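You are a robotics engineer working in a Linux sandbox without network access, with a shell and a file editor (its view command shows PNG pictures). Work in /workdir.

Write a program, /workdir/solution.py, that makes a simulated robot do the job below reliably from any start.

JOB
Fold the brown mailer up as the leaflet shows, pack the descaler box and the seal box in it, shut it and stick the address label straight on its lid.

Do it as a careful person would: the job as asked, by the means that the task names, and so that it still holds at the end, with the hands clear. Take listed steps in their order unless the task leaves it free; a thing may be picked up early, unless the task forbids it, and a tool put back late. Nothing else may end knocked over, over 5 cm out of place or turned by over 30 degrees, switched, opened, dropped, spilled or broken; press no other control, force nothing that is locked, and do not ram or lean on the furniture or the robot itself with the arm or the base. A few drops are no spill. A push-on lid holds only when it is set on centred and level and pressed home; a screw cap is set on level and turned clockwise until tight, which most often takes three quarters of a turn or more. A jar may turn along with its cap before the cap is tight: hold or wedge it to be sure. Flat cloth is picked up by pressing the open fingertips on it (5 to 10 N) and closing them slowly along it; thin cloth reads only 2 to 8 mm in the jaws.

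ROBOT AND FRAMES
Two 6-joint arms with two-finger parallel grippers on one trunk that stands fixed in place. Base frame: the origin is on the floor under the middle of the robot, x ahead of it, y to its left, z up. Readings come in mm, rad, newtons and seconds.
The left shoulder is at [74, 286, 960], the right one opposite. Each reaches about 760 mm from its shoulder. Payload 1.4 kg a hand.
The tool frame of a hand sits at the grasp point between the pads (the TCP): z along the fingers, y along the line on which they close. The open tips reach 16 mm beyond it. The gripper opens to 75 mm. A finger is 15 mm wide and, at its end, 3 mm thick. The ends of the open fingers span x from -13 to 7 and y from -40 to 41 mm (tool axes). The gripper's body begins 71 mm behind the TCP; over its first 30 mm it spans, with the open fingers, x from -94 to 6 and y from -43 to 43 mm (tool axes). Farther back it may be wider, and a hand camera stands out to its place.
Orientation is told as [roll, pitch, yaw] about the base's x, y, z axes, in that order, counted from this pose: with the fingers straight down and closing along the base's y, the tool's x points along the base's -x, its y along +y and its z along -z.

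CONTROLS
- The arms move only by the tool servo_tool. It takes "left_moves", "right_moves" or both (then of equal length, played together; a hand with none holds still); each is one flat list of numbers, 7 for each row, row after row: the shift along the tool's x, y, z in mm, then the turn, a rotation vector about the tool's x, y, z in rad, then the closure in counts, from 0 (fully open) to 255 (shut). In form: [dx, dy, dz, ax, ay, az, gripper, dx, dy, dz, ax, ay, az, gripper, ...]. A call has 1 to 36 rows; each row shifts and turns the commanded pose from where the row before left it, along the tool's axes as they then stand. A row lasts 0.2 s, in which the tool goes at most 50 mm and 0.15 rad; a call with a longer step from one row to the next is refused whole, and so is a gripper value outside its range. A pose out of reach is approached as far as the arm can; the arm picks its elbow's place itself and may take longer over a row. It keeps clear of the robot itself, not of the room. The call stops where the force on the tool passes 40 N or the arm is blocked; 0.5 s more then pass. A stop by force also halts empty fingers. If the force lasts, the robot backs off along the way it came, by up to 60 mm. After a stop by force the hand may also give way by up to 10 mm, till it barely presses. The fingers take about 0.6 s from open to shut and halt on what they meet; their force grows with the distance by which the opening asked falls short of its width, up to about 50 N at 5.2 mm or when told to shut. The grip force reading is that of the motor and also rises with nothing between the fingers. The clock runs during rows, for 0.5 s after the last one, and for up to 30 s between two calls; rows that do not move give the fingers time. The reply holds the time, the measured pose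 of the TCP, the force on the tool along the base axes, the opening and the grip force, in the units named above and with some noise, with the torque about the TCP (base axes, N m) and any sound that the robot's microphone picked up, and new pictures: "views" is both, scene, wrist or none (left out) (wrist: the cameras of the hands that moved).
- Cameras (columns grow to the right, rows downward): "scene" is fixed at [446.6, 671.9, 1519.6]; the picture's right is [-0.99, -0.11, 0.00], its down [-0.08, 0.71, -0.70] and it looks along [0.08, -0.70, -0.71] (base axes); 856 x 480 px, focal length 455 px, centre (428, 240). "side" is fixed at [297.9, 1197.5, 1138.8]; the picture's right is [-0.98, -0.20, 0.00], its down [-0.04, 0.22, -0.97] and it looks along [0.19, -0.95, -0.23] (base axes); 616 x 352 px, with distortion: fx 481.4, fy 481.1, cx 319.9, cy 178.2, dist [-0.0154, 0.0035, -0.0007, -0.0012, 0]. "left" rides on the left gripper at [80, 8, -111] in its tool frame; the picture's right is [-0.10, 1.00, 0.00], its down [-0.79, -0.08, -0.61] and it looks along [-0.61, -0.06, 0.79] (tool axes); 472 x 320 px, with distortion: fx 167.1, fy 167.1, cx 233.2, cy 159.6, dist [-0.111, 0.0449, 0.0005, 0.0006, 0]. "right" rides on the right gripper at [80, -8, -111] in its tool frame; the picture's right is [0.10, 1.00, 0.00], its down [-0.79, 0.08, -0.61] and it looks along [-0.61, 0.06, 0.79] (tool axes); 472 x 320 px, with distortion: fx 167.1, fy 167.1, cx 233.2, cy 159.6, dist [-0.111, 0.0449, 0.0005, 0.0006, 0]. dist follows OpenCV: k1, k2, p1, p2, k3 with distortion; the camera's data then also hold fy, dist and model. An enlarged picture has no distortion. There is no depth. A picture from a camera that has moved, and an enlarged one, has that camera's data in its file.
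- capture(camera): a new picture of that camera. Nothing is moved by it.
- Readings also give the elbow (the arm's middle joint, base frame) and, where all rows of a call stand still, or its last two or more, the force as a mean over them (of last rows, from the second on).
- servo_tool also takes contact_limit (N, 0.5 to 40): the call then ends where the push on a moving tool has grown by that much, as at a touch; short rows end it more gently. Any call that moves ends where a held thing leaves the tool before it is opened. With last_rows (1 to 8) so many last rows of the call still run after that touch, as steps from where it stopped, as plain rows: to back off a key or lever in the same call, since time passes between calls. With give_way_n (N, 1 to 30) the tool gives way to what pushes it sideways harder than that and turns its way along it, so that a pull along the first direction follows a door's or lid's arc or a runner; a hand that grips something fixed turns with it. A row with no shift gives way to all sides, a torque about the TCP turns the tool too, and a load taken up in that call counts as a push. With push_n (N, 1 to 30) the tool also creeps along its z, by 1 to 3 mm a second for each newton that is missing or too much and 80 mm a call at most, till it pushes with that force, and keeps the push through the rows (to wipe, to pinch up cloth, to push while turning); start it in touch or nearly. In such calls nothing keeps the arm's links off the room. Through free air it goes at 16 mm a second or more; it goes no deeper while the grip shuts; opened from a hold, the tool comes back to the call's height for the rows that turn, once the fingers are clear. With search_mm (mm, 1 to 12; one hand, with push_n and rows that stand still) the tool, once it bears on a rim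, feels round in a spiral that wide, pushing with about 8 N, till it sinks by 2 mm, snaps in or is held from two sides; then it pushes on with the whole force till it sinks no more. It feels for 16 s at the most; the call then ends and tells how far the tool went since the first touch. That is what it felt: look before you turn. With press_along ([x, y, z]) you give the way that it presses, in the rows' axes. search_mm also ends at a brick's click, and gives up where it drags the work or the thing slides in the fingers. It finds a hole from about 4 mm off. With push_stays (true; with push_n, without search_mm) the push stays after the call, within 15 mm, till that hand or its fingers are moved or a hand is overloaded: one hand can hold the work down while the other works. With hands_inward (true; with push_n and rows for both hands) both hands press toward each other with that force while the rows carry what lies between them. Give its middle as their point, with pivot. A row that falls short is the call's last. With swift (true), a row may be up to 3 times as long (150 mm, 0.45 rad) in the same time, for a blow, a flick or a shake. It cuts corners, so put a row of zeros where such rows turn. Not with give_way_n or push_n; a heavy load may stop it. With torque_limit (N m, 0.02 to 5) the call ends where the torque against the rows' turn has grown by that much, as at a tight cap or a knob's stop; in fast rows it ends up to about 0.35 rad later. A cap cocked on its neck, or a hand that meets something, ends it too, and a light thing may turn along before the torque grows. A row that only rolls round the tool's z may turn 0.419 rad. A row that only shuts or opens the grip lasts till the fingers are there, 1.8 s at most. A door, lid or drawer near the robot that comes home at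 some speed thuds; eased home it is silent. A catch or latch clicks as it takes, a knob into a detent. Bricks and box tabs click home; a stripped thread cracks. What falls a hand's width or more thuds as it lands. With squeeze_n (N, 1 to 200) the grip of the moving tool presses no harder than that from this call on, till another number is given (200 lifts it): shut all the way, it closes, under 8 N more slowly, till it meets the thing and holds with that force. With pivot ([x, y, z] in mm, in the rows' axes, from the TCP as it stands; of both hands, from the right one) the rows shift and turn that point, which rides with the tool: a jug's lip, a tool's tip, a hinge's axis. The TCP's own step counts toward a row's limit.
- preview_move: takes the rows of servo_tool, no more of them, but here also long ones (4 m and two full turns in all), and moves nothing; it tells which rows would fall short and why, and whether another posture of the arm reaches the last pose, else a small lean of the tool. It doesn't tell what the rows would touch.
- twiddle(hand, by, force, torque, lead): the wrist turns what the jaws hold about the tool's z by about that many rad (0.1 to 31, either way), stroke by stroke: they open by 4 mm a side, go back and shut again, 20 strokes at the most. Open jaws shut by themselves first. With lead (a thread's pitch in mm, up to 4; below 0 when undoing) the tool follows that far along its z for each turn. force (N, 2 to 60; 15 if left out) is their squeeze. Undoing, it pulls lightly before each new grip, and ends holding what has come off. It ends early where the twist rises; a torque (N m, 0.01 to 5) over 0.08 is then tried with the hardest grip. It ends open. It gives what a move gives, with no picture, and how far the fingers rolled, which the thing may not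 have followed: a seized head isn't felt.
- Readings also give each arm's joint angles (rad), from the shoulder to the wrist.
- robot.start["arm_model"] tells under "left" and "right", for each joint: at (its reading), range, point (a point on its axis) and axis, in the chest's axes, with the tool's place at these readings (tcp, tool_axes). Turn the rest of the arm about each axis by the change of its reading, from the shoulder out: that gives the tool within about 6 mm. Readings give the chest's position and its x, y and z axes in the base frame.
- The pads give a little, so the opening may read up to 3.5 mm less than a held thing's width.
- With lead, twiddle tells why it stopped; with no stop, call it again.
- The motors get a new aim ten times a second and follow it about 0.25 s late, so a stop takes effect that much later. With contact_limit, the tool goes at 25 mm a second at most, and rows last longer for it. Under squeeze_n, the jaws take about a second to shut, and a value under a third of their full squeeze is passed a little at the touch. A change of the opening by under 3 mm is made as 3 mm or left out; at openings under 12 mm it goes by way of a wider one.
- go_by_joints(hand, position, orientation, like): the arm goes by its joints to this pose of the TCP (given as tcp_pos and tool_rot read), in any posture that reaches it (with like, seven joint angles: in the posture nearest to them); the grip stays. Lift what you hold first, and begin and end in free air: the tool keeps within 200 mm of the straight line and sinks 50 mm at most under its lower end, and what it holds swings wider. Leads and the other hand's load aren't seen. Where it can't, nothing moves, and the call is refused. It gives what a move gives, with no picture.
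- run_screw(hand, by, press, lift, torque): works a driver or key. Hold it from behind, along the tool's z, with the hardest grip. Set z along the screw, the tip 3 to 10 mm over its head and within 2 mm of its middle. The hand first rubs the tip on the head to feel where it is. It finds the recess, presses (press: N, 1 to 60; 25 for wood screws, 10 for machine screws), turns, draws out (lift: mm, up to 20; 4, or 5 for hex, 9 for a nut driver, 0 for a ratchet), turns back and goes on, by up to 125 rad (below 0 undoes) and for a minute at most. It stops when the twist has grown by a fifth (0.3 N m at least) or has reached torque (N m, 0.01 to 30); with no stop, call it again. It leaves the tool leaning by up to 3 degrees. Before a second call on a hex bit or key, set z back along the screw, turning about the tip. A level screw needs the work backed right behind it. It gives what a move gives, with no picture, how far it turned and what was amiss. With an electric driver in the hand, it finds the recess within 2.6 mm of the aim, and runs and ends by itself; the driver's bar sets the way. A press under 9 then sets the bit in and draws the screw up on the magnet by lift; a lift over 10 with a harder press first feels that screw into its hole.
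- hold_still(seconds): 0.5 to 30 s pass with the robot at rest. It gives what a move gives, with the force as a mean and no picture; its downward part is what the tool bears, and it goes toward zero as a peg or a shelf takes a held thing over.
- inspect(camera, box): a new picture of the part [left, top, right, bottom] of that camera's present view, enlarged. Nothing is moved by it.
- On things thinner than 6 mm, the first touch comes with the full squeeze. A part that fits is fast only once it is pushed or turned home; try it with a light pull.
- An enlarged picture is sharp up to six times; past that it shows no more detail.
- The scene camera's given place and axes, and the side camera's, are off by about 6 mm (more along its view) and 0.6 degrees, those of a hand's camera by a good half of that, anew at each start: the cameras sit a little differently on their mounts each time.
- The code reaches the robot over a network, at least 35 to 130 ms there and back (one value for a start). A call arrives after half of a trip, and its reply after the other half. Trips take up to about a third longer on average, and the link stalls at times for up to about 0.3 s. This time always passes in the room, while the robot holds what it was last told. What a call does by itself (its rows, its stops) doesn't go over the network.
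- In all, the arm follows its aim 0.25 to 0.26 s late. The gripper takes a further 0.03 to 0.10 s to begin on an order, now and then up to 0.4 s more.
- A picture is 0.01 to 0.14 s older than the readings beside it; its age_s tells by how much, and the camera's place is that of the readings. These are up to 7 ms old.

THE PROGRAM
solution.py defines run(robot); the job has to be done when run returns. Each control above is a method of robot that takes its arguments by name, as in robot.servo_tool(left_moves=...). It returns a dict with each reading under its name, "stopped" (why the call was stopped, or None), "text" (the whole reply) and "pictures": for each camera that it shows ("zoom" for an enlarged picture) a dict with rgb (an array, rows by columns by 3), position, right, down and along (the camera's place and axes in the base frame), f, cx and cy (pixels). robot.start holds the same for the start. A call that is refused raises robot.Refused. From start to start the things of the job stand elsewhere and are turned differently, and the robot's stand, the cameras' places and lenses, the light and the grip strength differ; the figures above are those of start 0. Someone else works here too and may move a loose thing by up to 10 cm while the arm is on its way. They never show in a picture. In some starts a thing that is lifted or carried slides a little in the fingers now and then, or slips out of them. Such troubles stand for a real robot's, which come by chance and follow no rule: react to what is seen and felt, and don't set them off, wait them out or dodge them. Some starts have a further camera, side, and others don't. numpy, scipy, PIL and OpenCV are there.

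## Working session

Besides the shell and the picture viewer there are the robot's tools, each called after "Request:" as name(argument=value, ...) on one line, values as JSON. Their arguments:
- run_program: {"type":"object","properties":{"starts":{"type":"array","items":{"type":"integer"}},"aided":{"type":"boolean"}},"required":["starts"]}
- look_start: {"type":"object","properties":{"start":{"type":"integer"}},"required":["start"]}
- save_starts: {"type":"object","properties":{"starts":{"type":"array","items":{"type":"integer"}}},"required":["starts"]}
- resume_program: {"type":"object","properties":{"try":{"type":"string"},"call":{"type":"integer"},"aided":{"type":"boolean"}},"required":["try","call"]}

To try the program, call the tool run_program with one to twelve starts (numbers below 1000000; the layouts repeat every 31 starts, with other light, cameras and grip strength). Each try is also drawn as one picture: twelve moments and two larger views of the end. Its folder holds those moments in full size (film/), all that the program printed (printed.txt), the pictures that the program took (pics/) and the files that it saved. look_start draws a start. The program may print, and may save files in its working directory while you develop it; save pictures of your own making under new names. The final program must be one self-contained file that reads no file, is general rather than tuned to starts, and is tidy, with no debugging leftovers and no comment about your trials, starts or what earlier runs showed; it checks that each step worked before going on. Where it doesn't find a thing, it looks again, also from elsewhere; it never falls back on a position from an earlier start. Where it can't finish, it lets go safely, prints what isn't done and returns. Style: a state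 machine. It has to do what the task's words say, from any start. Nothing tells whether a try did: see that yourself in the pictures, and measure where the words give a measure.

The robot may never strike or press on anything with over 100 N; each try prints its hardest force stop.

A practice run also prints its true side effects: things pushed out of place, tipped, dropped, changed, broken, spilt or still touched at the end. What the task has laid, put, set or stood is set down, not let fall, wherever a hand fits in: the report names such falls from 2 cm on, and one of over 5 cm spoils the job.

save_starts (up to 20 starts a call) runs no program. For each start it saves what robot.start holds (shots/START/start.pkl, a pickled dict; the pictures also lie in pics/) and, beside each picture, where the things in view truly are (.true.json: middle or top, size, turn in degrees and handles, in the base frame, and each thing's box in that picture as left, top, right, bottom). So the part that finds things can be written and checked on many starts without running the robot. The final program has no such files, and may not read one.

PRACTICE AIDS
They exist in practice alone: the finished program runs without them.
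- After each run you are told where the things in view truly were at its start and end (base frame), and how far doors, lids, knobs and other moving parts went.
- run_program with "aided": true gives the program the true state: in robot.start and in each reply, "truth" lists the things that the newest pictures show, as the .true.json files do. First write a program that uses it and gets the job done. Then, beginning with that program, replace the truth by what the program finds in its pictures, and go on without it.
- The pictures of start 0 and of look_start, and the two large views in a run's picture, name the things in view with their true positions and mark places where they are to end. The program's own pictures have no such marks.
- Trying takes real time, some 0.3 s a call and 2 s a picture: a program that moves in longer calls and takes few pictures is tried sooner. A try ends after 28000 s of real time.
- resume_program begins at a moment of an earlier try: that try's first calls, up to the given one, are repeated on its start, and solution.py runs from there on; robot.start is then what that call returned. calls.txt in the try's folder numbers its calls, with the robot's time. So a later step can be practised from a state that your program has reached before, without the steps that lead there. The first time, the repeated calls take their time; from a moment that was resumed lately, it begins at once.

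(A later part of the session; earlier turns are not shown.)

```bash
cd /workdir && ls && ls runs | tail -20 && wc -l src/*.py
```

```text
build.py
driver.py
ed.py
fit.py
layouts.json
lg.py
mock.py
mont.py
old
pics
plot.py
rect.py
res.sh
runs
scan.py
seenstat.py
shots
solution.py
src
start0
state_a.pkl
state_b.pkl
t3.py
t_vis.py
tips.py
truepose.json
105_start16
105_start2
105_start21
105_start30
106_start2
107_start2
108_start13
109_start13
110_start62
110_start63
110_start65
110_start67
110_start68
110_start70
112_start70
112_start71
112_start72
112_start76
112_start79
112_start80
   354 src/arms.py
   268 src/cameras.py
    97 src/dev.py
   596 src/folding.py
    85 src/geometry.py
   262 src/job.py
    71 src/mailer.py
   384 src/packing.py
   269 src/seeing.py
   321 src/skills.py
  2707 total
```

```bash
cd /workdir && for s in 72 80 70 71; do echo "== $s"; grep -E 'MARK|TROUBLE' runs/112_start$s/log.txt | cut -c1-220 | head -60; done
```

```text
== 72
#0 MARK fetching t0 | 416,331,741 y-117 
#15 MARK fetching t23 | 405,303,741 y-115 
#17 MARK calibrating t26 | 405,303,741 y-115 
#87 MARK placing t149 | 405,303,741 y-115 
#107 MARK placing t193 | 362,276,742 y-60 
#127 MARK placing t220 | 354,267,741 y-45 
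#150 MARK placing t253 | 334,268,742 y9 
#165 MARK placing t278 | 383,247,741 y10 
#165 MARK raising_back t278 | 383,247,741 y10 
#205 MARK raising_back t347 | 390,163,742 y4 B=55 LID=19 TF=-72
#264 MARK raising_back t445 | 397,191,741 y5 B=98 lbe=-42 rbe=-42 TF=-72
#264 MARK raising_front t445 | 397,191,741 y5 B=98 lbe=-42 rbe=-42 TF=-72
#312 TROUBLE the front wall was not lifted []
#330 MARK raising_front t550 | 372,408,742 y30 B=81 lbe=-38 lfe=1 LT=1 LID=-2 rbe=-38 TF=-75
#330 TROUBLE the left hand cannot reach [308. 608. 884.] ['96, in raising_front', '135, in wedge_front_wall', '116, in swing', '277, in move', '300, in play']
#340 MARK raising_front t566 | 372,408,742 y30 B=81 lbe=-38 lfe=1 LT=1 LID=-2 rbe=-38 TF=-75
#340 TROUBLE the left hand cannot reach [291. 571. 927.] ['96, in raising_front', '135, in wedge_front_wall', '116, in swing', '277, in move', '300, in play']
== 80
#0 MARK fetching t0 | 415,218,741 y-47 
#15 MARK fetching t26 | 389,263,742 y-49 
#17 MARK calibrating t30 | 389,263,742 y-49 
#87 MARK placing t151 | 389,263,742 y-49 
#109 MARK placing t200 | 374,270,742 y9 
#121 MARK placing t220 | 402,248,741 y10 
#121 MARK raising_back t220 | 402,248,741 y10 
#174 MARK raising_back t303 | 402,230,741 y9 B=100 lbe=-45 rbe=-45 TF=-25
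#174 MARK raising_front t303 | 402,230,741 y9 B=100 lbe=-45 rbe=-45 TF=-25
#209 TROUBLE the front wall was not lifted []
#226 TROUBLE the mailer does not look as it should ['39, in recover', '41, in look']
#239 TROUBLE the mailer does not look as it should ['39, in recover', '41, in look']
== 70
#0 MARK fetching t0 | 446,314,741 y-100 
#15 MARK fetching t21 | 407,292,741 y-99 
#17 MARK calibrating t24 | 407,292,741 y-99 
#87 MARK placing t145 | 407,292,741 y-99 
#111 MARK placing t190 | 381,271,742 y-53 
#128 MARK placing t219 | 360,275,742 y6 
#140 MARK placing t238 | 402,247,741 y8 
#140 MARK raising_back t238 | 402,247,741 y8 
#186 MARK raising_back t312 | 402,218,741 y8 B=93 lbe=-36 LID=-6 rbe=-36 TF=-1
#186 MARK raising_front t312 | 402,218,741 y8 B=93 lbe=-36 LID=-6 rbe=-36 TF=-1
#246 MARK raising_front t400 | 393,298,741 y6 B=90 F=70 lbe=-35 lfe=-1 LID=-6 rbe=-35 rfe=-1
#247 MARK folding_right_ears t408 | 393,298,741 y6 B=90 F=70 lbe=-35 lfe?-1 LID=-6 rbe=-35 rfe=-1
#285 MARK raising_right_side t464 | 386,286,742 y-86 B=81 F=90 lbe=-35 lfe=-1 LID?-6 rbe=80 rfe=82
#322 MARK raising_right_side t506 | 390,246,742 y-79 B=82 F=90 lbe?-30 lfe=-1 LID?-6 rbe=80 rfe=87 RI=11 RO=42 RT=6
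#322 MARK rolling_right_side t506 | 390,246,742 y-79 B=82 F=90 lbe?-30 lfe=-1 LID?-6 rbe=80 rfe=87 RI=11 RO=42 RT=6
#377 MARK folding_left_ears t572 | 393,247,742 y-78 B=90 F=89 lbe?-30 lfe=-1 LID=-6 rbe=89 rfe=89 RI=95 RO=89 RT=84
#419 MARK raising_left_side t630 | 411,223,741 y-84 B?90 F=89 lbe=81 lfe=76 LID?-6 rbe=89 rfe=89 RI=96 RO=90 RT=84
#448 MARK raising_left_side t663 | 411,222,742 y-84 B=88 F=86 lbe?86 lfe=82 LI=9 LO?52 LT=6 LID?-6 rbe=89 rfe=89 RI=95 RO=89 RT=85
#448 MARK rolling_left_side t663 | 411,222,742 y-84 B=88 F=86 lbe?86 lfe=82 LI=9 LO?52 LT=6 LID?-6 rbe=89 rfe=89 RI=95 RO=89 RT=85
#488 MARK placing_for_packing t714 | 415,219,741 y-84 B?88 F?88 lbe=89 lfe=89 LI=98 LO=89 LT=80 LID?-6 rbe=89 rfe=89 RI=94 RO=90 RT=85
#508 MARK surveying t747 | 433,175,741 y-55 B?89 F?89 lbe=89 lfe=89 LI=98 LO=89 LT=80 LID?-6 rbe?89 rfe?89 RI?94 RO?89 RT?85
#520 MARK packing t777 | 433,175,741 y-55 B?89 F=89 lbe?89 lfe?89 LI?98 LO?89 LT?80 LID=-6 rbe=89 rfe=89 RI=94 RO=89 RT=85
#548 MARK packing t822 | 435,178,741 y-55 B=89 F=89 lbe=89 lfe=89 LI=98 LO=89 LT=80 LID=-6 rbe?89 rfe=89 RI?94 RO?89 RT=85
#551 MARK packing t828 | 435,178,741 y-55 B?89 F=89 lbe=89 lfe=89 LI=98 LO=89 LT=80 LID=-6 rbe?89 rfe=89 RI?94 RO?89 RT=85
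#578 MARK packing t868 | 435,179,741 y-55 B=89 F=89 lbe?89 lfe=89 LI?98 LO?89 LT=80 LID=-6 rbe=89 rfe=89 RI=94 RO=89 RT=85
#581 MARK packing t875 | 435,179,741 y-55 B=89 F=89 lbe?89 lfe=89 LI=98 LO=89 LT=80 LID=-6 rbe?89 rfe=89 RI=94 RO=89 RT=85
#581 MARK placing_for_wings t875 | 435,179,741 y-55 B=89 F=89 lbe?89 lfe=89 LI=98 LO=89 LT=80 LID=-6 rbe?89 rfe=89 RI=94 RO=89 RT=85
#594 MARK folding_left_wing t896 | 417,228,743 y-56 t1 B=89 F=89 lbe=89 lfe=89 LI=99 LO=89 LT=80 LID=-6 rbe?89 rfe=89 RI=94 RO?89 RT?85
#641 MARK folding_left_wing t962 | 417,226,741 y-56 B=90 F=89 lbe?89 lfe?89 LI?98 lw=90 LO?89 LT?81 LID=-7 rbe=89 rfe=89 RI=95 RO=89 RT=85
#641 MARK folding_right_wing t962 | 417,226,741 y-56 B=90 F=89 lbe?89 lfe?89 LI?98 lw=90 LO?89 LT?81 LID=-7 rbe=89 rfe=89 RI=95 RO=89 RT=85
#689 MARK folding_right_wing t1033 | 405,171,742 y-87 B=89 F=89 lbe=89 lfe=89 LI=98 lw=90 LO=89 LT=81 LID?-8 rbe?89 rfe=89 RI=94 rw=92 RO?89 RT?85
#689 MARK folding_flap t1033 | 405,171,742 y-87 B=89 F=89 lbe=89 lfe=89 LI=98 lw=90 LO=89 LT=81 LID?-8 rbe?89 rfe=89 RI=94 rw=92 RO?89 RT?85
#716 MARK folding_flap t1064 | 386,158,742 y-90 B=89 F=89 lbe=89 lfe=89 LI=98 lw?90 LO=89 LT=81 LID=-11 rbe?89 rfe=89 RI?94 rw=92 RO?89 RT?85 TF=56
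#716 MARK placing_for_lid t1064 | 386,158,742 y-90 B=89 F=89 lbe=89 lfe=89 LI=98 lw?90 LO=89 LT=81 LID=-11 rbe?89 rfe=89 RI?94 rw=92 RO?89 RT?85 TF=56
#725 MARK shutting t1078 | 382,205,741 y-84 B=89 F=89 lbe=89 lfe=89 LI=98 lw=90 LO=89 LT=81 LID=-11 rbe?89 rfe?89 RI?94 rw?92 RO?89 RT=85 TF=56
#734 MARK shutting t1097 | 377,203,741 y-85 B?91 F?89 lbe=89 lfe=89 LI=98 lw=90 LO=89 LT=81 LID?24 rbe?89 rfe?89 RI?94 rw?92 RO?89 RT?85 TF=56
#764 MARK shutting t1151 | 375,203,741 y-86 B?90 F=89 lbe=89 lfe=89 LI=98 lw=90 LO=89 LT=81 LID?81 rbe?89 rfe?89 RI?94 rw?92 RO?89 RT?85 TF=96
#764 MARK peeling_label t1151 | 375,203,741 y-86 B?90 F=89 lbe=89 lfe=89 LI=98 lw=90 LO=89 LT=81 LID?81 rbe?89 rfe?89 RI?94 rw?92 RO?89 RT?85 TF=96
#785 MARK sticking_label t1198 | 375,203,741 y-86 B=90 F=89 lbe?89 lfe?89 LI?98 lw=90 LO?89 LT=81 LID=81 rbe?89 rfe=89 RI=94 rw=92 RO=89 RT=85 TF=96
#812 MARK pressing_label t1240 | 373,203,741 y-85 B?91 F=89 lbe=89 lfe=89 LI=98 lw=90 LO=89 LT=81 LID?81 rbe?89 rfe?89 RI?94 rw?92 RO?89 RT?85 TF=97
#843 MARK checking t1318 | 359,202,741 y-88 B=91 F=89 lbe?89 lfe?89 LI?98 lw=90 LO?89 LT=81 LID=81 rbe?89 rfe=89 RI=94 rw=91 RO=89 RT=85 TF=97
== 71
#0 MARK fetching t0 | 477,306,741 y-79 
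#18 MARK fetching t29 | 426,290,742 y-79 
#32 MARK fetching t53 | 405,281,741 y-78 
#34 MARK calibrating t59 | 405,281,741 y-78 
#104 MARK placing t185 | 405,281,741 y-78 
#122 MARK placing t224 | 397,273,742 y-50 
#141 MARK placing t253 | 382,280,742 y7 
#157 MARK placing t277 | 404,241,742 y10 
#157 MARK raising_back t277 | 404,241,742 y10 
#203 MARK raising_back t349 | 407,212,742 y13 B=91 lbe=-34 LID=-6 rbe=-34 TF=-1
#203 MARK raising_front t349 | 407,212,742 y13 B=91 lbe=-34 LID=-6 rbe=-34 TF=-1
#257 MARK raising_front t428 | 412,290,742 y12 B=89 F=71 lbe=-34 lfe=-1 LID=-6 rbe=-34 rfe=-1
#258 MARK folding_right_ears t435 | 412,290,742 y12 B=89 F=71 lbe=-34 lfe?-1 LID=-6 rbe=-34 rfe=-1
#303 MARK raising_right_side t498 | 390,286,742 y-86 B=80 F=90 lbe=-34 lfe=-1 LID?-6 rbe=80 rfe=82
#338 MARK raising_right_side t538 | 393,240,742 y-79 B=82 F=90 lbe?-28 lfe=-1 LID?-6 rbe=80 rfe=86 RI=8 RO=42 RT=7
#338 MARK rolling_right_side t538 | 393,240,742 y-79 B=82 F=90 lbe?-28 lfe=-1 LID?-6 rbe=80 rfe=86 RI=8 RO=42 RT=7
#387 MARK folding_left_ears t599 | 394,241,742 y-79 B=89 F=90 lbe?-28 lfe=-1 LID=-6 rbe=89 rfe=89 RI=98 RO=89 RT=80
#435 MARK raising_left_side t664 | 415,220,741 y-84 B?89 F=90 lbe=82 lfe=73 LID?-6 rbe=89 rfe=89 RI=99 RO=90 RT=80
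#464 MARK raising_left_side t698 | 414,218,741 y-84 B=89 F=86 lbe?86 lfe?84 LI=9 LO?50 LT=8 LID?-6 rbe=89 rfe=89 RI=98 RO=90 RT=82
#464 MARK rolling_left_side t698 | 414,218,741 y-84 B=89 F=86 lbe?86 lfe?84 LI=9 LO?50 LT=8 LID?-6 rbe=89 rfe=89 RI=98 RO=90 RT=82
#507 MARK placing_for_packing t749 | 417,218,741 y-84 B?89 F?88 lbe=89 lfe=89 LI=98 LO=89 LT=80 LID?-6 rbe=89 rfe=89 RI=97 RO=90 RT=82
#527 MARK surveying t784 | 434,168,741 y-55 B?89 F?89 lbe?89 lfe?89 LI?98 LO?89 LT?81 LID?-6 rbe?89 rfe?89 RI?96 RO?89 RT?82
#539 MARK packing t817 | 434,168,741 y-55 B?89 F=89 lbe?89 lfe?89 LI?98 LO?89 LT?81 LID=-6 rbe=89 rfe=89 RI=96 RO=89 RT=82
#575 MARK packing t870 | 435,170,741 y-56 B=89 F=89 lbe=89 lfe=89 LI=98 LO=89 LT=81 LID=-6 rbe?89 rfe=89 RI?96 RO?89 RT=82
#578 MARK packing t875 | 435,170,741 y-56 B=89 F=89 lbe?89 lfe?89 LI?98 LO?89 LT=81 LID=-6 rbe=89 rfe=89 RI=96 RO=89 RT=82
#604 MARK packing t915 | 435,170,741 y-56 B=89 F=89 lbe?89 lfe=89 LI?98 LO?89 LT=81 LID=-6 rbe=89 rfe=89 RI=96 RO=89 RT=82
#607 MARK packing t922 | 435,170,741 y-56 B?89 F=89 lbe?89 lfe=89 LI=98 LO=89 LT=81 LID=-6 rbe?89 rfe=89 RI=96 RO=89 RT=82
#607 MARK placing_for_wings t922 | 435,170,741 y-56 B?89 F=89 lbe?89 lfe=89 LI=98 LO=89 LT=81 LID=-6 rbe?89 rfe=89 RI=96 RO=89 RT=82
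#623 MARK folding_left_wing t948 | 422,221,742 y-56 B=89 F=89 lbe=89 lfe=89 LI=99 LO=89 LT=81 LID=-6 rbe?89 rfe=89 RI=96 RO?89 RT?82
#668 MARK folding_left_wing t1010 | 422,221,741 y-56 B=89 F=89 lbe?89 lfe?89 LI?98 lw=90 LO?89 LT?81 LID=-8 rbe=89 rfe=89 RI=97 RO=90 RT=82
#668 MARK folding_right_wing t1010 | 422,221,741 y-56 B=89 F=89 lbe?89 lfe?89 LI?98 lw=90 LO?89 LT?81 LID=-8 rbe=89 rfe=89 RI=97 RO=90 RT=82
#721 MARK folding_right_wing t1086 | 411,166,742 y-88 B=89 F=89 lbe=89 lfe=89 LI=98 lw=90 LO=89 LT=81 LID?-9 rbe?89 rfe=89 RI=96 rw=90 RO?89 RT?82
#721 MARK folding_flap t1086 | 411,166,742 y-88 B=89 F=89 lbe=89 lfe=89 LI=98 lw=90 LO=89 LT=81 LID?-9 rbe?89 rfe=89 RI=96 rw=90 RO?89 RT?82
#745 MARK folding_flap t1113 | 388,156,742 y-90 B=89 F=89 lbe=89 lfe=89 LI=98 lw?90 LO=89 LT=81 LID=-12 rbe?89 rfe=89 RI?96 rw=90 RO?89 RT?82 TF=56
#745 MARK placing_for_lid t1113 | 388,156,742 y-90 B=89 F=89 lbe=89 lfe=89 LI=98 lw?90 LO=89 LT=81 LID=-12 rbe?89 rfe=89 RI?96 rw=90 RO?89 RT?82 TF=56
#754 MARK shutting t1127 | 386,200,741 y-84 B=89 F=89 lbe=89 lfe=89 LI=98 lw=90 LO=89 LT=81 LID=-11 rbe?89 rfe?89 RI?96 rw?90 RO?89 RT=82 TF=56
#764 MARK shutting t1149 | 373,199,741 y-86 B?91 F?89 lbe?89 lfe?89 LI?98 lw?90 LO?89 LT?81 LID?23 rbe?89 rfe?89 RI?96 rw?90 RO?89 RT?82 TF?56
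#793 MARK shutting t1207 | 371,199,741 y-87 B?91 F?89 lbe?89 lfe?89 LI?98 lw?90 LO?89 LT?81 LID?91 rbe?89 rfe?89 RI?96 rw?90 RO?89 RT?82 TF?88
#793 MARK peeling_label t1207 | 371,199,741 y-87 B?91 F?89 lbe?89 lfe?89 LI?98 lw?90 LO?89 LT?81 LID?91 rbe?89 rfe?89 RI?96 rw?90 RO?89 RT?82 TF?88
#812 MARK sticking_label t1248 | 371,199,741 y-87 B=91 F=89 lbe?89 lfe?89 LI?98 lw=90 LO?89 LT=81 LID=91 rbe?89 rfe=89 RI=96 rw=90 RO=89 RT=82 TF=88
#842 TROUBLE a move was cut short: row 1 (row 1: the arm would meet the other arm; short by 5.0 mm and 0.0 rad) ['240, in sticking_label', '354, in stick', '277, in move', '324, in play']
#860 MARK sticking_label t1326 | 376,198,741 y-86 B?91 F?89 lbe?89 lfe?89 LI?98 lw?90 LO?89 LT?81 LID?91 rbe?89 rfe?89 RI?96 rw?90 RO?89 RT?82 TF?88
#861 MARK pressing_label t1326 | 376,198,741 y-86 B?91 F?89 lbe?89 lfe?89 LI?98 lw?90 LO?89 LT?81 LID?91 rbe?89 rfe?89 RI?96 rw?90 RO?89 RT?82 TF?88
#895 MARK checking t1412 | 376,198,741 y-86 B=91 F=89 lbe?89 lfe?89 LI?98 lw=90 LO?89 LT=81 LID=91 rbe?89 rfe=89 RI=96 rw=90 RO=89 RT=82 TF=88
```

```bash
cd /workdir && cat src/geometry.py src/arms.py src/mailer.py
```

```text
import re
from collections import Counter

import cv2
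import numpy as np
from scipy.ndimage import gaussian_filter1d, map_coordinates
from scipy.optimize import least_squares
from scipy.spatial.transform import Rotation

# ---------------------------------------------------------------- geometry (mm, N; degrees where named so)

TABLE = 740.0
X, Y, Z = np.eye(3)


def vec(*values):
    return np.array(values, float)


def unit(v):
    return np.asarray(v, float) / np.linalg.norm(v)


def rotation(vector):
    return cv2.Rodrigues(np.array(vector, float))[0]


def rotation_vector(matrix):
    return Rotation.from_matrix(matrix).as_rotvec()


def about(axis, degrees):
    return rotation(unit(axis) * np.radians(degrees))


def polar(degrees):
    return np.cos(np.radians(degrees)), np.sin(np.radians(degrees))


def angle_between(a, b):
    return np.degrees(np.arccos(np.clip(unit(a) @ unit(b), -1, 1)))


def wrap(degrees, period=360.0):
    return (degrees + period / 2) % period - period / 2


def tool_axes(fingers, flat_side):
    """Axes of a hand whose fingers point one way and whose flat (camera) side faces another."""
    z = unit(fingers)
    x = unit(flat_side - z * (z @ flat_side))
    return np.column_stack([x, np.cross(z, x), z])


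class Frame:
    """A place on the table: an origin, turned about the vertical by yaw degrees."""

    def __init__(self, x, y, yaw, z=TABLE):
        self.origin, self.yaw, self.axes = vec(x, y, z), float(yaw), about(Z, yaw)

    def __call__(self, *point):
        return self.origin + np.asarray(point if len(point) == 3 else point[0], float) @ self.axes.T

    def local(self, point):
        return (point - self.origin) @ self.axes

    def moved(self, dx, dy, turn):
        other = Frame(self.origin[0] + dx, self.origin[1] + dy, self.yaw + turn, self.origin[2])
        other.axes = about(Z, turn) @ self.axes
        return other

    def within(self, x, y, z=0.0, turn=0.0):
        """A level place that is given in this one's axes."""
        x, y, z = self(x, y, z)
        return Frame(x, y, self.yaw + turn, z)

    def raised(self, height, pivot=(0, 0, 0), turn=np.eye(3)):
        """This place lifted off the table, and tilted about one of its points by a turn in its own axes."""
        other = Frame(0, 0, self.yaw)
        other.origin, other.axes = self(pivot - turn @ pivot) + height * Z, self.axes @ turn
        return other


class Trouble(Exception):
    """A step did not go as it should."""
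from geometry import *

# ---------------------------------------------------------------- the arms

SHOULDER = {"left": vec(60, 300, 960), "right": vec(60, -300, 960)}
UPPER_ARM, FOREARM, WRIST, HAND, HAND_OFFSET, ELBOW_BEND = 264.0, 252.3, 74.0, 166.5, 43.3, 0.2402
JOINT_LOW = vec(-2.583, -1.536, 0.49, -1.536, 0.035, -2.059)
JOINT_HIGH = vec(2.583, 2.059, 3.054, 1.536, 3.107, 2.059)
SERVO_GIVE = 1e-3 / vec(80, 80, 80, 10, 10, 10)  # rad per N mm, seen in the readings
LINK_GIVE = 1e-3 * np.radians([0.05, 0.03, 0.02, 0.55, 0.8, 0.6])  # rad per N mm, not seen in them
JOINT_PLAY = np.radians([0.12, 0.03, 0, 0, 0.03, 0.05])
MOST_STRAIN = 0.15  # rad; a joint that stays much farther than this behind its aim counts as blocked
MOST_LIFT = 42.0  # mm; so does a lightly loaded hand that ends much farther than this from its aim
BLOCKED = 4.5  # N, more than the joints' friction explains
OPEN = 75.0
TIP = vec(0, 0, 16)


def arm_points(side, q):
    """Tool position and axes, and the shoulder, elbow and two wrist points, at these joint angles."""
    out = vec(np.cos(q[0]), np.sin(q[0]), 0)
    across = vec(-out[1], out[0], 0)

    def link(angle):
        return np.sin(angle) * out + np.cos(angle) * Z

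    pitch = q[1] + q[2] + q[3]
    shoulder = SHOULDER[side] + 20 * out
    elbow = shoulder + UPPER_ARM * link(q[1])
    wrist = elbow + FOREARM * link(q[1] + q[2] - ELBOW_BEND)
    knuckle = wrist + WRIST * link(pitch)
    z = link(pitch) * np.sin(q[4]) - across * np.cos(q[4])
    y0 = link(pitch) * np.cos(q[4]) + across * np.sin(q[4])
    x0 = link(pitch + np.pi / 2)
    x, y = x0 * np.cos(q[5]) + y0 * np.sin(q[5]), y0 * np.cos(q[5]) - x0 * np.sin(q[5])
    return knuckle + HAND * z + HAND_OFFSET * x, np.array([x, y, z]).T, (shoulder, elbow, wrist, knuckle)


def arm_joints(side, position, axes, straightest=0.0):
    """Joint angles that put the tool there; for a pose too far away the elbow is as straight as is allowed."""
    x, z = axes[:, 0], axes[:, 2]
    knuckle = position - HAND * z - HAND_OFFSET * x - SHOULDER[side]
    heading = np.arctan2(knuckle[1], knuckle[0])
    out = vec(np.cos(heading), np.sin(heading), 0)
    across = vec(-out[1], out[0], 0)
    pitch = np.arctan2(z @ out, z[2]) % (2 * np.pi)
    swing = np.arccos(np.clip(-z @ across, -1, 1))
    r, h = knuckle @ out - 20 - WRIST * np.sin(pitch), knuckle[2] - WRIST * np.cos(pitch)
    elbow = np.arccos(np.clip((r * r + h * h - UPPER_ARM**2 - FOREARM**2) / (2 * UPPER_ARM * FOREARM), -1, np.cos(straightest)))
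    lift = np.arctan2(r, h) - np.arctan2(FOREARM * np.sin(elbow), UPPER_ARM + FOREARM * np.cos(elbow))
    x0 = np.cos(pitch) * out - np.sin(pitch) * Z
    y0 = (np.sin(pitch) * out + np.cos(pitch) * Z) * np.cos(swing) + across * np.sin(swing)
    return vec(heading, lift, elbow + ELBOW_BEND, pitch - lift - elbow - ELBOW_BEND, swing, np.arctan2(x @ y0, x @ x0))


def joint_room(q):
    return min((q - JOINT_LOW).min(), (JOINT_HIGH - q).min())


def jacobian(side, q, at):
    """Motion (shift over turn) of a point of the tool for each joint."""
    position, axes, (shoulder, elbow, wrist, knuckle) = arm_points(side, q)
    across = vec(-np.sin(q[0]), np.cos(q[0]), 0)
    spin = np.array([Z, across, across, across, np.cross(knuckle - wrist, across) / WRIST, axes[:, 2]])
    levers = position + axes @ at - np.array([SHOULDER[side], shoulder, elbow, wrist, knuckle, knuckle])
    return np.vstack([np.cross(spin, levers).T, spin.T])


def sag(side, q):
    """How far the hand's weight bends the wrist."""
    return LINK_GIVE * vec(0, 0, 0, 1, 1, 0) * jacobian(side, q, vec(-30, 0, -120))[2] * -8.8


def arm_spheres(side, q, gap):
    """Rows of x, y, z, radius that cover an arm."""
    position, axes, (shoulder, elbow, wrist, knuckle) = arm_points(side, q)
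    back = np.cross(knuckle - wrist, vec(-np.sin(q[0]), np.cos(q[0]), 0)) / WRIST
    rods = [(shoulder, elbow, 42, 7), (elbow, wrist, 40, 8), (wrist, knuckle, 34, 3),
            (knuckle + 25 * back, knuckle + 60 * back, 32, 2), (wrist + 25 * back, wrist + 55 * back, 28, 2)]
    hand = [((-43, 0, -180), (-43, 0, -100), 30, 4), ((0, 0, -118), (70, 0, -118), 12, 4), ((87, 0, -118),) * 2 + (22, 1)]
    hand += [((-82, y, -78), (-8, y, -78), 17, 4) for y in (-28, 0, 28)]
    for s in (-1, 1):
        y = s * gap / 2
        hand += [((-88, y + s * 13, -58), (-6, y + s * 13, -58), 15, 5), ((-50, y + s * 9, -40), (-4, y + s * 9, -36), 12, 3),
                 ((-22, y + s * 6, -16), (-2, y + s * 6, -16), 10, 2), ((-6, y + s * 3, -2), (0, y + s, 10), 8, 2)]
    rods += [(position + axes @ a, position + axes @ b, r, n) for a, b, r, n in hand]
    return np.vstack([np.c_[np.linspace(a, b, n), np.full(n, r)] for a, b, r, n in rods])


def gap_between(a, b):
    return (np.linalg.norm(a[:, None, :3] - b[None, :, :3], axis=2) - a[:, None, 3] - b[None, :, 3]).min()


def gap_to_trunk(spheres):
    s = spheres[5:]
    return (np.hypot(np.maximum(s[:, 0] - 178, 0), np.maximum(abs(s[:, 2] - 850) - 50, 0)) - s[:, 3]).min()


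class Goal:
    """Where a point of the tool is to be, how the tool is turned, its opening, and the force it exerts there."""

    def __init__(self, point, axes, gap=0.0, at=TIP, force=(0, 0, 0)):
        self.point, self.axes, self.gap = np.array(point, float), axes, float(gap)
        self.at, self.force = np.array(at, float), np.array(force, float)

    @property
    def position(self):
        return self.point - self.axes @ self.at

    def but(self, **changes):
        return Goal(**{**vars(self), **changes})

    def shifted(self, shift, **changes):
        return self.but(point=self.point + shift, **changes)

    def held_at(self, at):
        return self.but(point=self.position + self.axes @ at, at=at)

    def turned(self, centre, turn, **changes):
        return self.but(point=centre + turn @ (self.point - centre), axes=turn @ self.axes).but(**changes)

    def carried(self, start, end, **changes):
        """This goal, moved along with a thing from one frame to another."""
        return self.but(point=end(start.local(self.point)), axes=end.axes @ start.axes.T @ self.axes, **changes)

    def toward(self, other, t):
        start = self.held_at(other.at)
        return other.but(point=start.point + t * (other.point - start.point), force=start.force + t * (other.force - start.force),
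                         axes=start.axes @ rotation(t * rotation_vector(start.axes.T @ other.axes)))


class Arm:
    """One arm: its readings, its present aim, and how its true pose differs from the read one."""

    holding, adrift, load = False, False, np.zeros((0, 4))

    def __init__(self, side, reply):
        self.side = side
        self.errors = np.zeros(17)  # joint zeros, shift and tilt of the shoulder, shift and turn of the camera
        self.read(reply)
        self.resync()

    @property
    def loaded(self):
        return self.holding and len(self.load) > 0

    def unload(self):
        self.holding, self.load = False, Arm.load

    def read(self, reply):
        axes = Rotation.from_euler("xyz", reply[self.side + "_tool_rot"]).as_matrix() * [-1, 1, -1]
        self.joints = arm_joints(self.side, vec(*reply[self.side + "_tcp_pos"]), axes)
        self.gap, self.posture = reply[self.side + "_finger_gap"], list(reply[self.side + "_joint angles"])
        self.wrench = np.r_[reply[self.side + "_contact_force"], 1000 * vec(*reply[self.side + "_ft_torque"])]

    def resync(self):
        """Takes the aim from the readings: it lies as far beyond the joints as it must to make the force that is read."""
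        force = -self.wrench[:3] * (np.linalg.norm(self.wrench[:3]) > BLOCKED)
        self.aim, self.trim = self.joints + SERVO_GIVE * (force @ jacobian(self.side, self.joints, np.zeros(3))[:3]), np.zeros(6)
        self.goal = Goal(*self.pose(), gap=getattr(self, "goal", self).gap, at=np.zeros(3))

    def bent(self, joints):
        strain = self.aim - joints
        return joints + sag(self.side, joints) - strain * LINK_GIVE / SERVO_GIVE - JOINT_PLAY * np.tanh(strain / 0.003)

    def pose_at(self, bent, errors):
        position, axes, _ = arm_points(self.side, bent + errors[:6])
        tilt, base = rotation([*errors[9:11], 0]), SHOULDER[self.side]
        return base + errors[6:9] + tilt @ (position - base), tilt @ axes

    def pose(self):
        return self.pose_at(self.bent(self.joints), self.errors)

    def point(self, at=TIP):
        position, axes = self.pose()
        return position + axes @ at

    def joints_for(self, goal):
        tilt, base = rotation([*self.errors[9:11], 0]), SHOULDER[self.side]
        q = arm_joints(self.side, base + (goal.position - base - self.errors[6:9]) @ tilt, tilt.T @ goal.axes, 0.29) - self.errors[:6]
        return q - sag(self.side, q)

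    def aim_for(self, goal):
        q = self.joints_for(goal)
        torques = goal.force @ jacobian(self.side, q, goal.at)[:3]
        strain = abs(SERVO_GIVE * torques + self.trim).max()
        aim = q + ((SERVO_GIVE + LINK_GIVE) * torques + self.trim) * MOST_STRAIN / max(strain, MOST_STRAIN)
        return np.clip(aim, JOINT_LOW + 0.01, JOINT_HIGH - 0.01)

    def strain(self, goal):
        """How far the aim for a goal lies from where the hand is."""
        return np.linalg.norm(arm_points(self.side, self.aim_for(goal))[0] - arm_points(self.side, self.joints)[0])

    def goal_at(self, joints, **rest):
        return Goal(*self.pose_at(joints + sag(self.side, joints), self.errors), at=np.zeros(3), **rest)

    def reaches(self, goal):
        """Whether the arm comes at least near to a goal."""
        joints = self.joints_for(goal)
        return joint_room(joints) > -0.15 and np.linalg.norm(self.goal_at(joints).position - goal.position) < 20

    def spheres(self, joints=None, gap=None):
        """Spheres that cover the arm and its load, as it stands or at other joint angles."""
        joints = (self.joints if joints is None else joints) + self.errors[:6]
        spheres = arm_spheres(self.side, joints, self.gap if gap is None else gap)
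        if self.loaded:
            position, axes, _ = arm_points(self.side, joints)
            spheres = np.vstack([spheres, np.c_[position + self.load[:, :3] @ axes.T, self.load[:, 3]]])
        return spheres + [*self.errors[6:9], 0]

    def push(self):
        """The force that the tool exerts, reckoned from how far the joints stay behind their aim."""
        weight = 1 / vec(1, 1.5, 1.5, 0.25, 0.15, 0.15)
        lever = jacobian(self.side, self.joints, self.goal.at)[:3].T
        return np.linalg.lstsq(lever * weight[:, None], (self.aim - self.joints) / SERVO_GIVE * weight, rcond=None)[0]

    def miss(self, pressed=()):
        """Shift and turn from the true pose to the goal, without the shift along the directions pressed."""
        position, axes = self.pose()
        shift = self.goal.point - position - axes @ self.goal.at
        for direction in pressed:
            shift -= unit(direction) * (shift @ unit(direction))
        return np.r_[shift, rotation_vector(self.goal.axes @ axes.T)]

    def correct(self, pressed=(), gain=1.0):
        weight = vec(1, 1, 1, 150, 150, 150)
        motion = jacobian(self.side, self.joints, self.goal.at) * weight[:, None]
        change = np.linalg.solve(motion.T @ motion + 25.0**2 * np.eye(6), motion.T @ (weight * self.miss(pressed)))
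        limit = vec(0.04, 0.04, 0.05, 0.15, 0.15, 0.1)
        self.trim = np.clip(self.trim + gain * change, -limit, limit)


class Hands:
    """Moves both arms, in true coordinates."""

    def __init__(self, robot):
        self.robot, self.heard = robot, ""
        self.arms = {side: Arm(side, robot.start) for side in SHOULDER}

    def __getitem__(self, side):
        return self.arms[side]

    def take(self, reply):
        for arm in self.arms.values():
            arm.read(reply)
        self.heard += reply.get("heard") or ""
        return reply

    def anchor(self, side):
        """Commands the pose that an arm is in, so that its aim is known exactly again; if that is refused, the aim is estimated."""
        arm = self[side]
        arm.resync()
        joints, (position, axes, _) = arm.joints, arm_points(side, arm.joints)
        try:
            reply = self.robot.go_by_joints(hand=side, position=position.tolist(), like=arm.posture,
                                            orientation=Rotation.from_matrix(axes * [-1, 1, -1]).as_euler("xyz").tolist())
            arm.aim, arm.adrift = joints, bool(self.take(reply)["stopped"])
        except self.robot.Refused:
            arm.adrift = True

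    def move(self, speed=150.0, turn=35.0, dwell=0, options=None, **paths):
        """Each hand named goes straight from goal to goal; speed in mm and turn in degrees a second."""
        paths = {side: path if isinstance(path, list) else [path] for side, path in paths.items()}
        steps = {side: [] for side in paths}
        last = {side: self[side].goal for side in paths}
        for k in range(max(map(len, paths.values()))):
            goals = {side: path[min(k, len(path) - 1)] for side, path in paths.items()}
            seconds = 0.01
            for side, goal in goals.items():
                a, b = (arm_points(side, self[side].aim_for(g)) for g in (last[side], goal))
                seconds = max(seconds, np.linalg.norm(a[0] - b[0]) / speed,
                              np.degrees(np.linalg.norm(rotation_vector(a[1].T @ b[1]))) / turn)
            count = int(np.ceil(seconds / 0.2))
            for side, goal in goals.items():
                steps[side] += [last[side].toward(goal, (i + 1) / count) for i in range(count)]
            last = goals
        self.play({side: goals + goals[-1:] * dwell for side, goals in steps.items()}, options or {})

    def rows_for(self, steps):
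        """The rows that take the hands through their goals: for each hand, the row itself and the aim and goal at its end."""
        rows, aims = [], {side: self[side].aim for side in steps}
        for index, goals in enumerate(dict(zip(steps, row)) for row in zip(*steps.values())):
            targets, legs = {side: self[side].aim_for(goal) for side, goal in goals.items()}, {}
            for side in steps:
                if not self[side].reaches(goals[side]):
                    raise Trouble(f"the {side} hand cannot reach {goals[side].point.round()}")
                (p0, r0, _), (p1, r1, _) = arm_points(side, aims[side]), arm_points(side, targets[side])
                legs[side] = (p1 - p0) @ r0, rotation_vector(r0.T @ r1)
            count = int(max(max(np.linalg.norm(shift) / 49, np.linalg.norm(turn) / 0.148) for shift, turn in legs.values())) + 1
            for i in range(count):
                rows.append({side: ([*(shift @ rotation(turn * i / count) / count), *(turn / count),
                                     round(255 * (1 - np.clip(goals[side].gap / OPEN, 0, 1)))],
                                    aims[side] + (targets[side] - aims[side]) * (i + 1) / count, goals[side])
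                             for side, (shift, turn) in legs.items()} | {"step": index, "whole": i == count - 1})
            aims = targets
        return rows

    def play(self, steps, options, retries=1):
        """Sends the rows. Where a call is cut short, the hands take up their aims again and go on from there, once."""
        rows = self.rows_for(steps)
        while rows:
            size = max(i for i, row in enumerate(rows[:36]) if row["whole"]) + 1
            batch, rows = rows[:size], rows[size:]
            moves = {side + "_moves": [float(v) for row in batch for v in row[side][0]] for side in steps}
            reply = self.take(self.robot.servo_tool(views="none", **moves, **options))
            for side in steps:
                _, self[side].aim, self[side].goal = batch[-1][side]
            cut = reply["stopped"] or next((reply[key] for key in reply if "out of reach" in key), None)
            if cut:
                idle = {side: (arm.goal, arm.trim) for side, arm in self.arms.items() if side not in steps and reply["stopped"]}
                for side in [*steps, *idle]:
                    self.anchor(side)
                for side, (goal, self[side].trim) in idle.items():
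                    self.move(speed=80, **{side: goal})
                near = all(np.linalg.norm(self[side].point(goals[-1].at) - goals[-1].point) < 12 for side, goals in steps.items())
                lost = [side for side in steps if "left the tool" in cut and side in cut.split(":")[0] and self[side].holding]
                for side in lost:
                    self[side].unload()
                if lost or not (retries or near):
                    raise Trouble(f"a move was cut short: {cut}")
                if retries:
                    row = re.search(r"row (\d+)", cut)
                    step = batch[min(int(row[1]), size) - 1 if row else -1]["step"]
                    self.play({side: goals[step:] for side, goals in steps.items()}, options, retries - 1)
                return

    def settle(self, side, pressed=(), within=0.7, tries=4):
        """Corrects the aim until the hand is at its goal, other than along the directions it presses."""
        arm = self[side]
        for _ in range(tries):
            miss, trim = arm.miss(pressed), arm.trim
            if np.linalg.norm(miss[:3]) < within and np.linalg.norm(miss[3:]) < 0.02:
                break
            arm.correct(pressed)
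            self.move(dwell=1, **{side: arm.goal})
            if (arm.push() - arm.goal.force) @ unit(miss[:3]) > BLOCKED:
                arm.trim = trim
                self.move(**{side: arm.goal})
                break

    def track(self, side, goals, pressed=(), speed=60.0):
        """Follows the goals one by one, correcting the aim on the way."""
        for goal in goals:
            self.move(speed=speed, **{side: goal})
            self[side].correct(pressed(goal) if callable(pressed) else pressed, gain=0.6)

    def press(self, dwell=1, **forces):
        """Each hand named exerts a force from where it now is."""
        for side in forces:
            self[side].trim = np.zeros(6)
        self.move(speed=80, dwell=dwell, **{side: self[side].goal.but(point=self[side].point(self[side].goal.at), force=force) for side, force in forces.items()})

    def wait(self, seconds=0.5):
        self.take(self.robot.hold_still(seconds=seconds))
from geometry import *

# ---------------------------------------------------------------- the mailer
# Its own axes: u to its right, v toward its lid, from the middle of its floor.

CARD = 3.0
WALL = 63.0
HALF_DEPTH, HALF_WIDTH, EAR_HINGE, WING_HINGE = 61.5, 98.3, 94.8, 87.0
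LID_HINGE, FLAP_HINGE, FLAP_EDGE, SIDE_EDGE = 124.4, 244.6, 303.0, 230.3
SIGN = {"left": -1, "right": 1}


def symmetric(half):
    return half + [(-u, v) for u, v in half[::-1]]


def panel_table():
    """name: (parent, a point of the hinge, the way in which the panel lies from it, corners)"""
    ear = [(EAR_HINGE, 64.5), (149, 64.5), (153, 68.5), (153, 106), (129, 120), (EAR_HINGE, 122)]
    wing = [(WING_HINGE, 128), (100, 131), (115, 140), (130, 158), (142, 178), (142, 220), (WING_HINGE, 238)]
    panels = {
        "floor": (None, (0, 0), Y, symmetric([(HALF_WIDTH, -HALF_DEPTH), (HALF_WIDTH, HALF_DEPTH)])),
        "front": ("floor", (0, -HALF_DEPTH), -Y, symmetric([(95, -LID_HINGE), (95, -HALF_DEPTH)])),
        "back": ("floor", (0, HALF_DEPTH), Y, symmetric([(95, HALF_DEPTH), (95, LID_HINGE)])),
        "lid": ("back", (0, LID_HINGE), Y, symmetric([(88, LID_HINGE), (88, FLAP_HINGE)])),
        "flap": ("lid", (0, FLAP_HINGE), Y, symmetric([(83, FLAP_HINGE), (83, 283), (77, 297), (63, FLAP_EDGE)])),
    }
    for side, s in SIGN.items():
        for name, parent, hinge, corners in (
                ("front ear", "front", EAR_HINGE, [(u, -v) for u, v in ear[::-1]]),
                ("back ear", "back", EAR_HINGE, ear),
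                ("wing", "lid", WING_HINGE, wing),
                ("outer", "floor", HALF_WIDTH, [(HALF_WIDTH, -63), (161.4, -63), (161.4, 63), (HALF_WIDTH, 63)]),
                ("rim", f"{side} outer", 161.4, [(161.4, -59), (168.2, -59), (168.2, 59), (161.4, 59)]),
                ("inner", f"{side} rim", 168.2, [(168.2, -59), (230, -56), (230, 56), (168.2, 59)])):
            panels[f"{side} {name}"] = parent, (s * hinge, 0), s * X, [(s * u, v) for u, v in corners[::s]]
    return panels


PANELS = panel_table()


def crease_length(panel):
    _, _, outward, corners = PANELS[panel]
    return np.ptp(np.array(corners) @ np.cross(outward, Z)[:2])


def panel_poses(angles):
    """For each panel the turn and shift that take its points from the flat blank to the folded mailer."""
    poses = {}
    for name, (parent, hinge, outward, _) in PANELS.items():
        turn, shift = poses.get(parent, (np.eye(3), np.zeros(3)))
        fold, pivot = about(np.cross(outward, Z), angles.get(name, 0.0)), vec(*hinge, CARD / 2)
        poses[name] = turn @ fold, shift + turn @ (pivot - fold @ pivot)
    return poses


def blank_outline(step=3.0):
    """Points on the flat blank's upper edge, and the way along the edge (card on the left) at each."""
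    lines = [[(11, -124.4), (95, -124.4)], [(95, -122), (129, -120), (153, -106), (153, -68.5)],
             [(168.2, -59), (230, -56), (230, -48)], [(230, -17), (230, 17)], [(230, 48), (230, 56), (168.2, 59)],
             [(153, 68.5), (153, 106), (129, 120), (105, 121.4)], [(115, 140), (130, 158), (142, 178), (142, 220), (90, 237)],
             [(83, 247), (83, 283), (77, 297), (63, 303), (0, 303)]]
    points, ways = [], []
    for line in lines + [[(-u, v) for u, v in line[::-1]] for line in lines]:
        for a, b in zip(line, line[1:]):
            a, b = vec(*a, CARD), vec(*b, CARD)
            count = max(1, int(np.linalg.norm(b - a) / step))
            points += [a + (b - a) * (i + 0.5) / count for i in range(count)]
            ways += [unit(b - a)] * count
    return np.array(points), np.array(ways)
```

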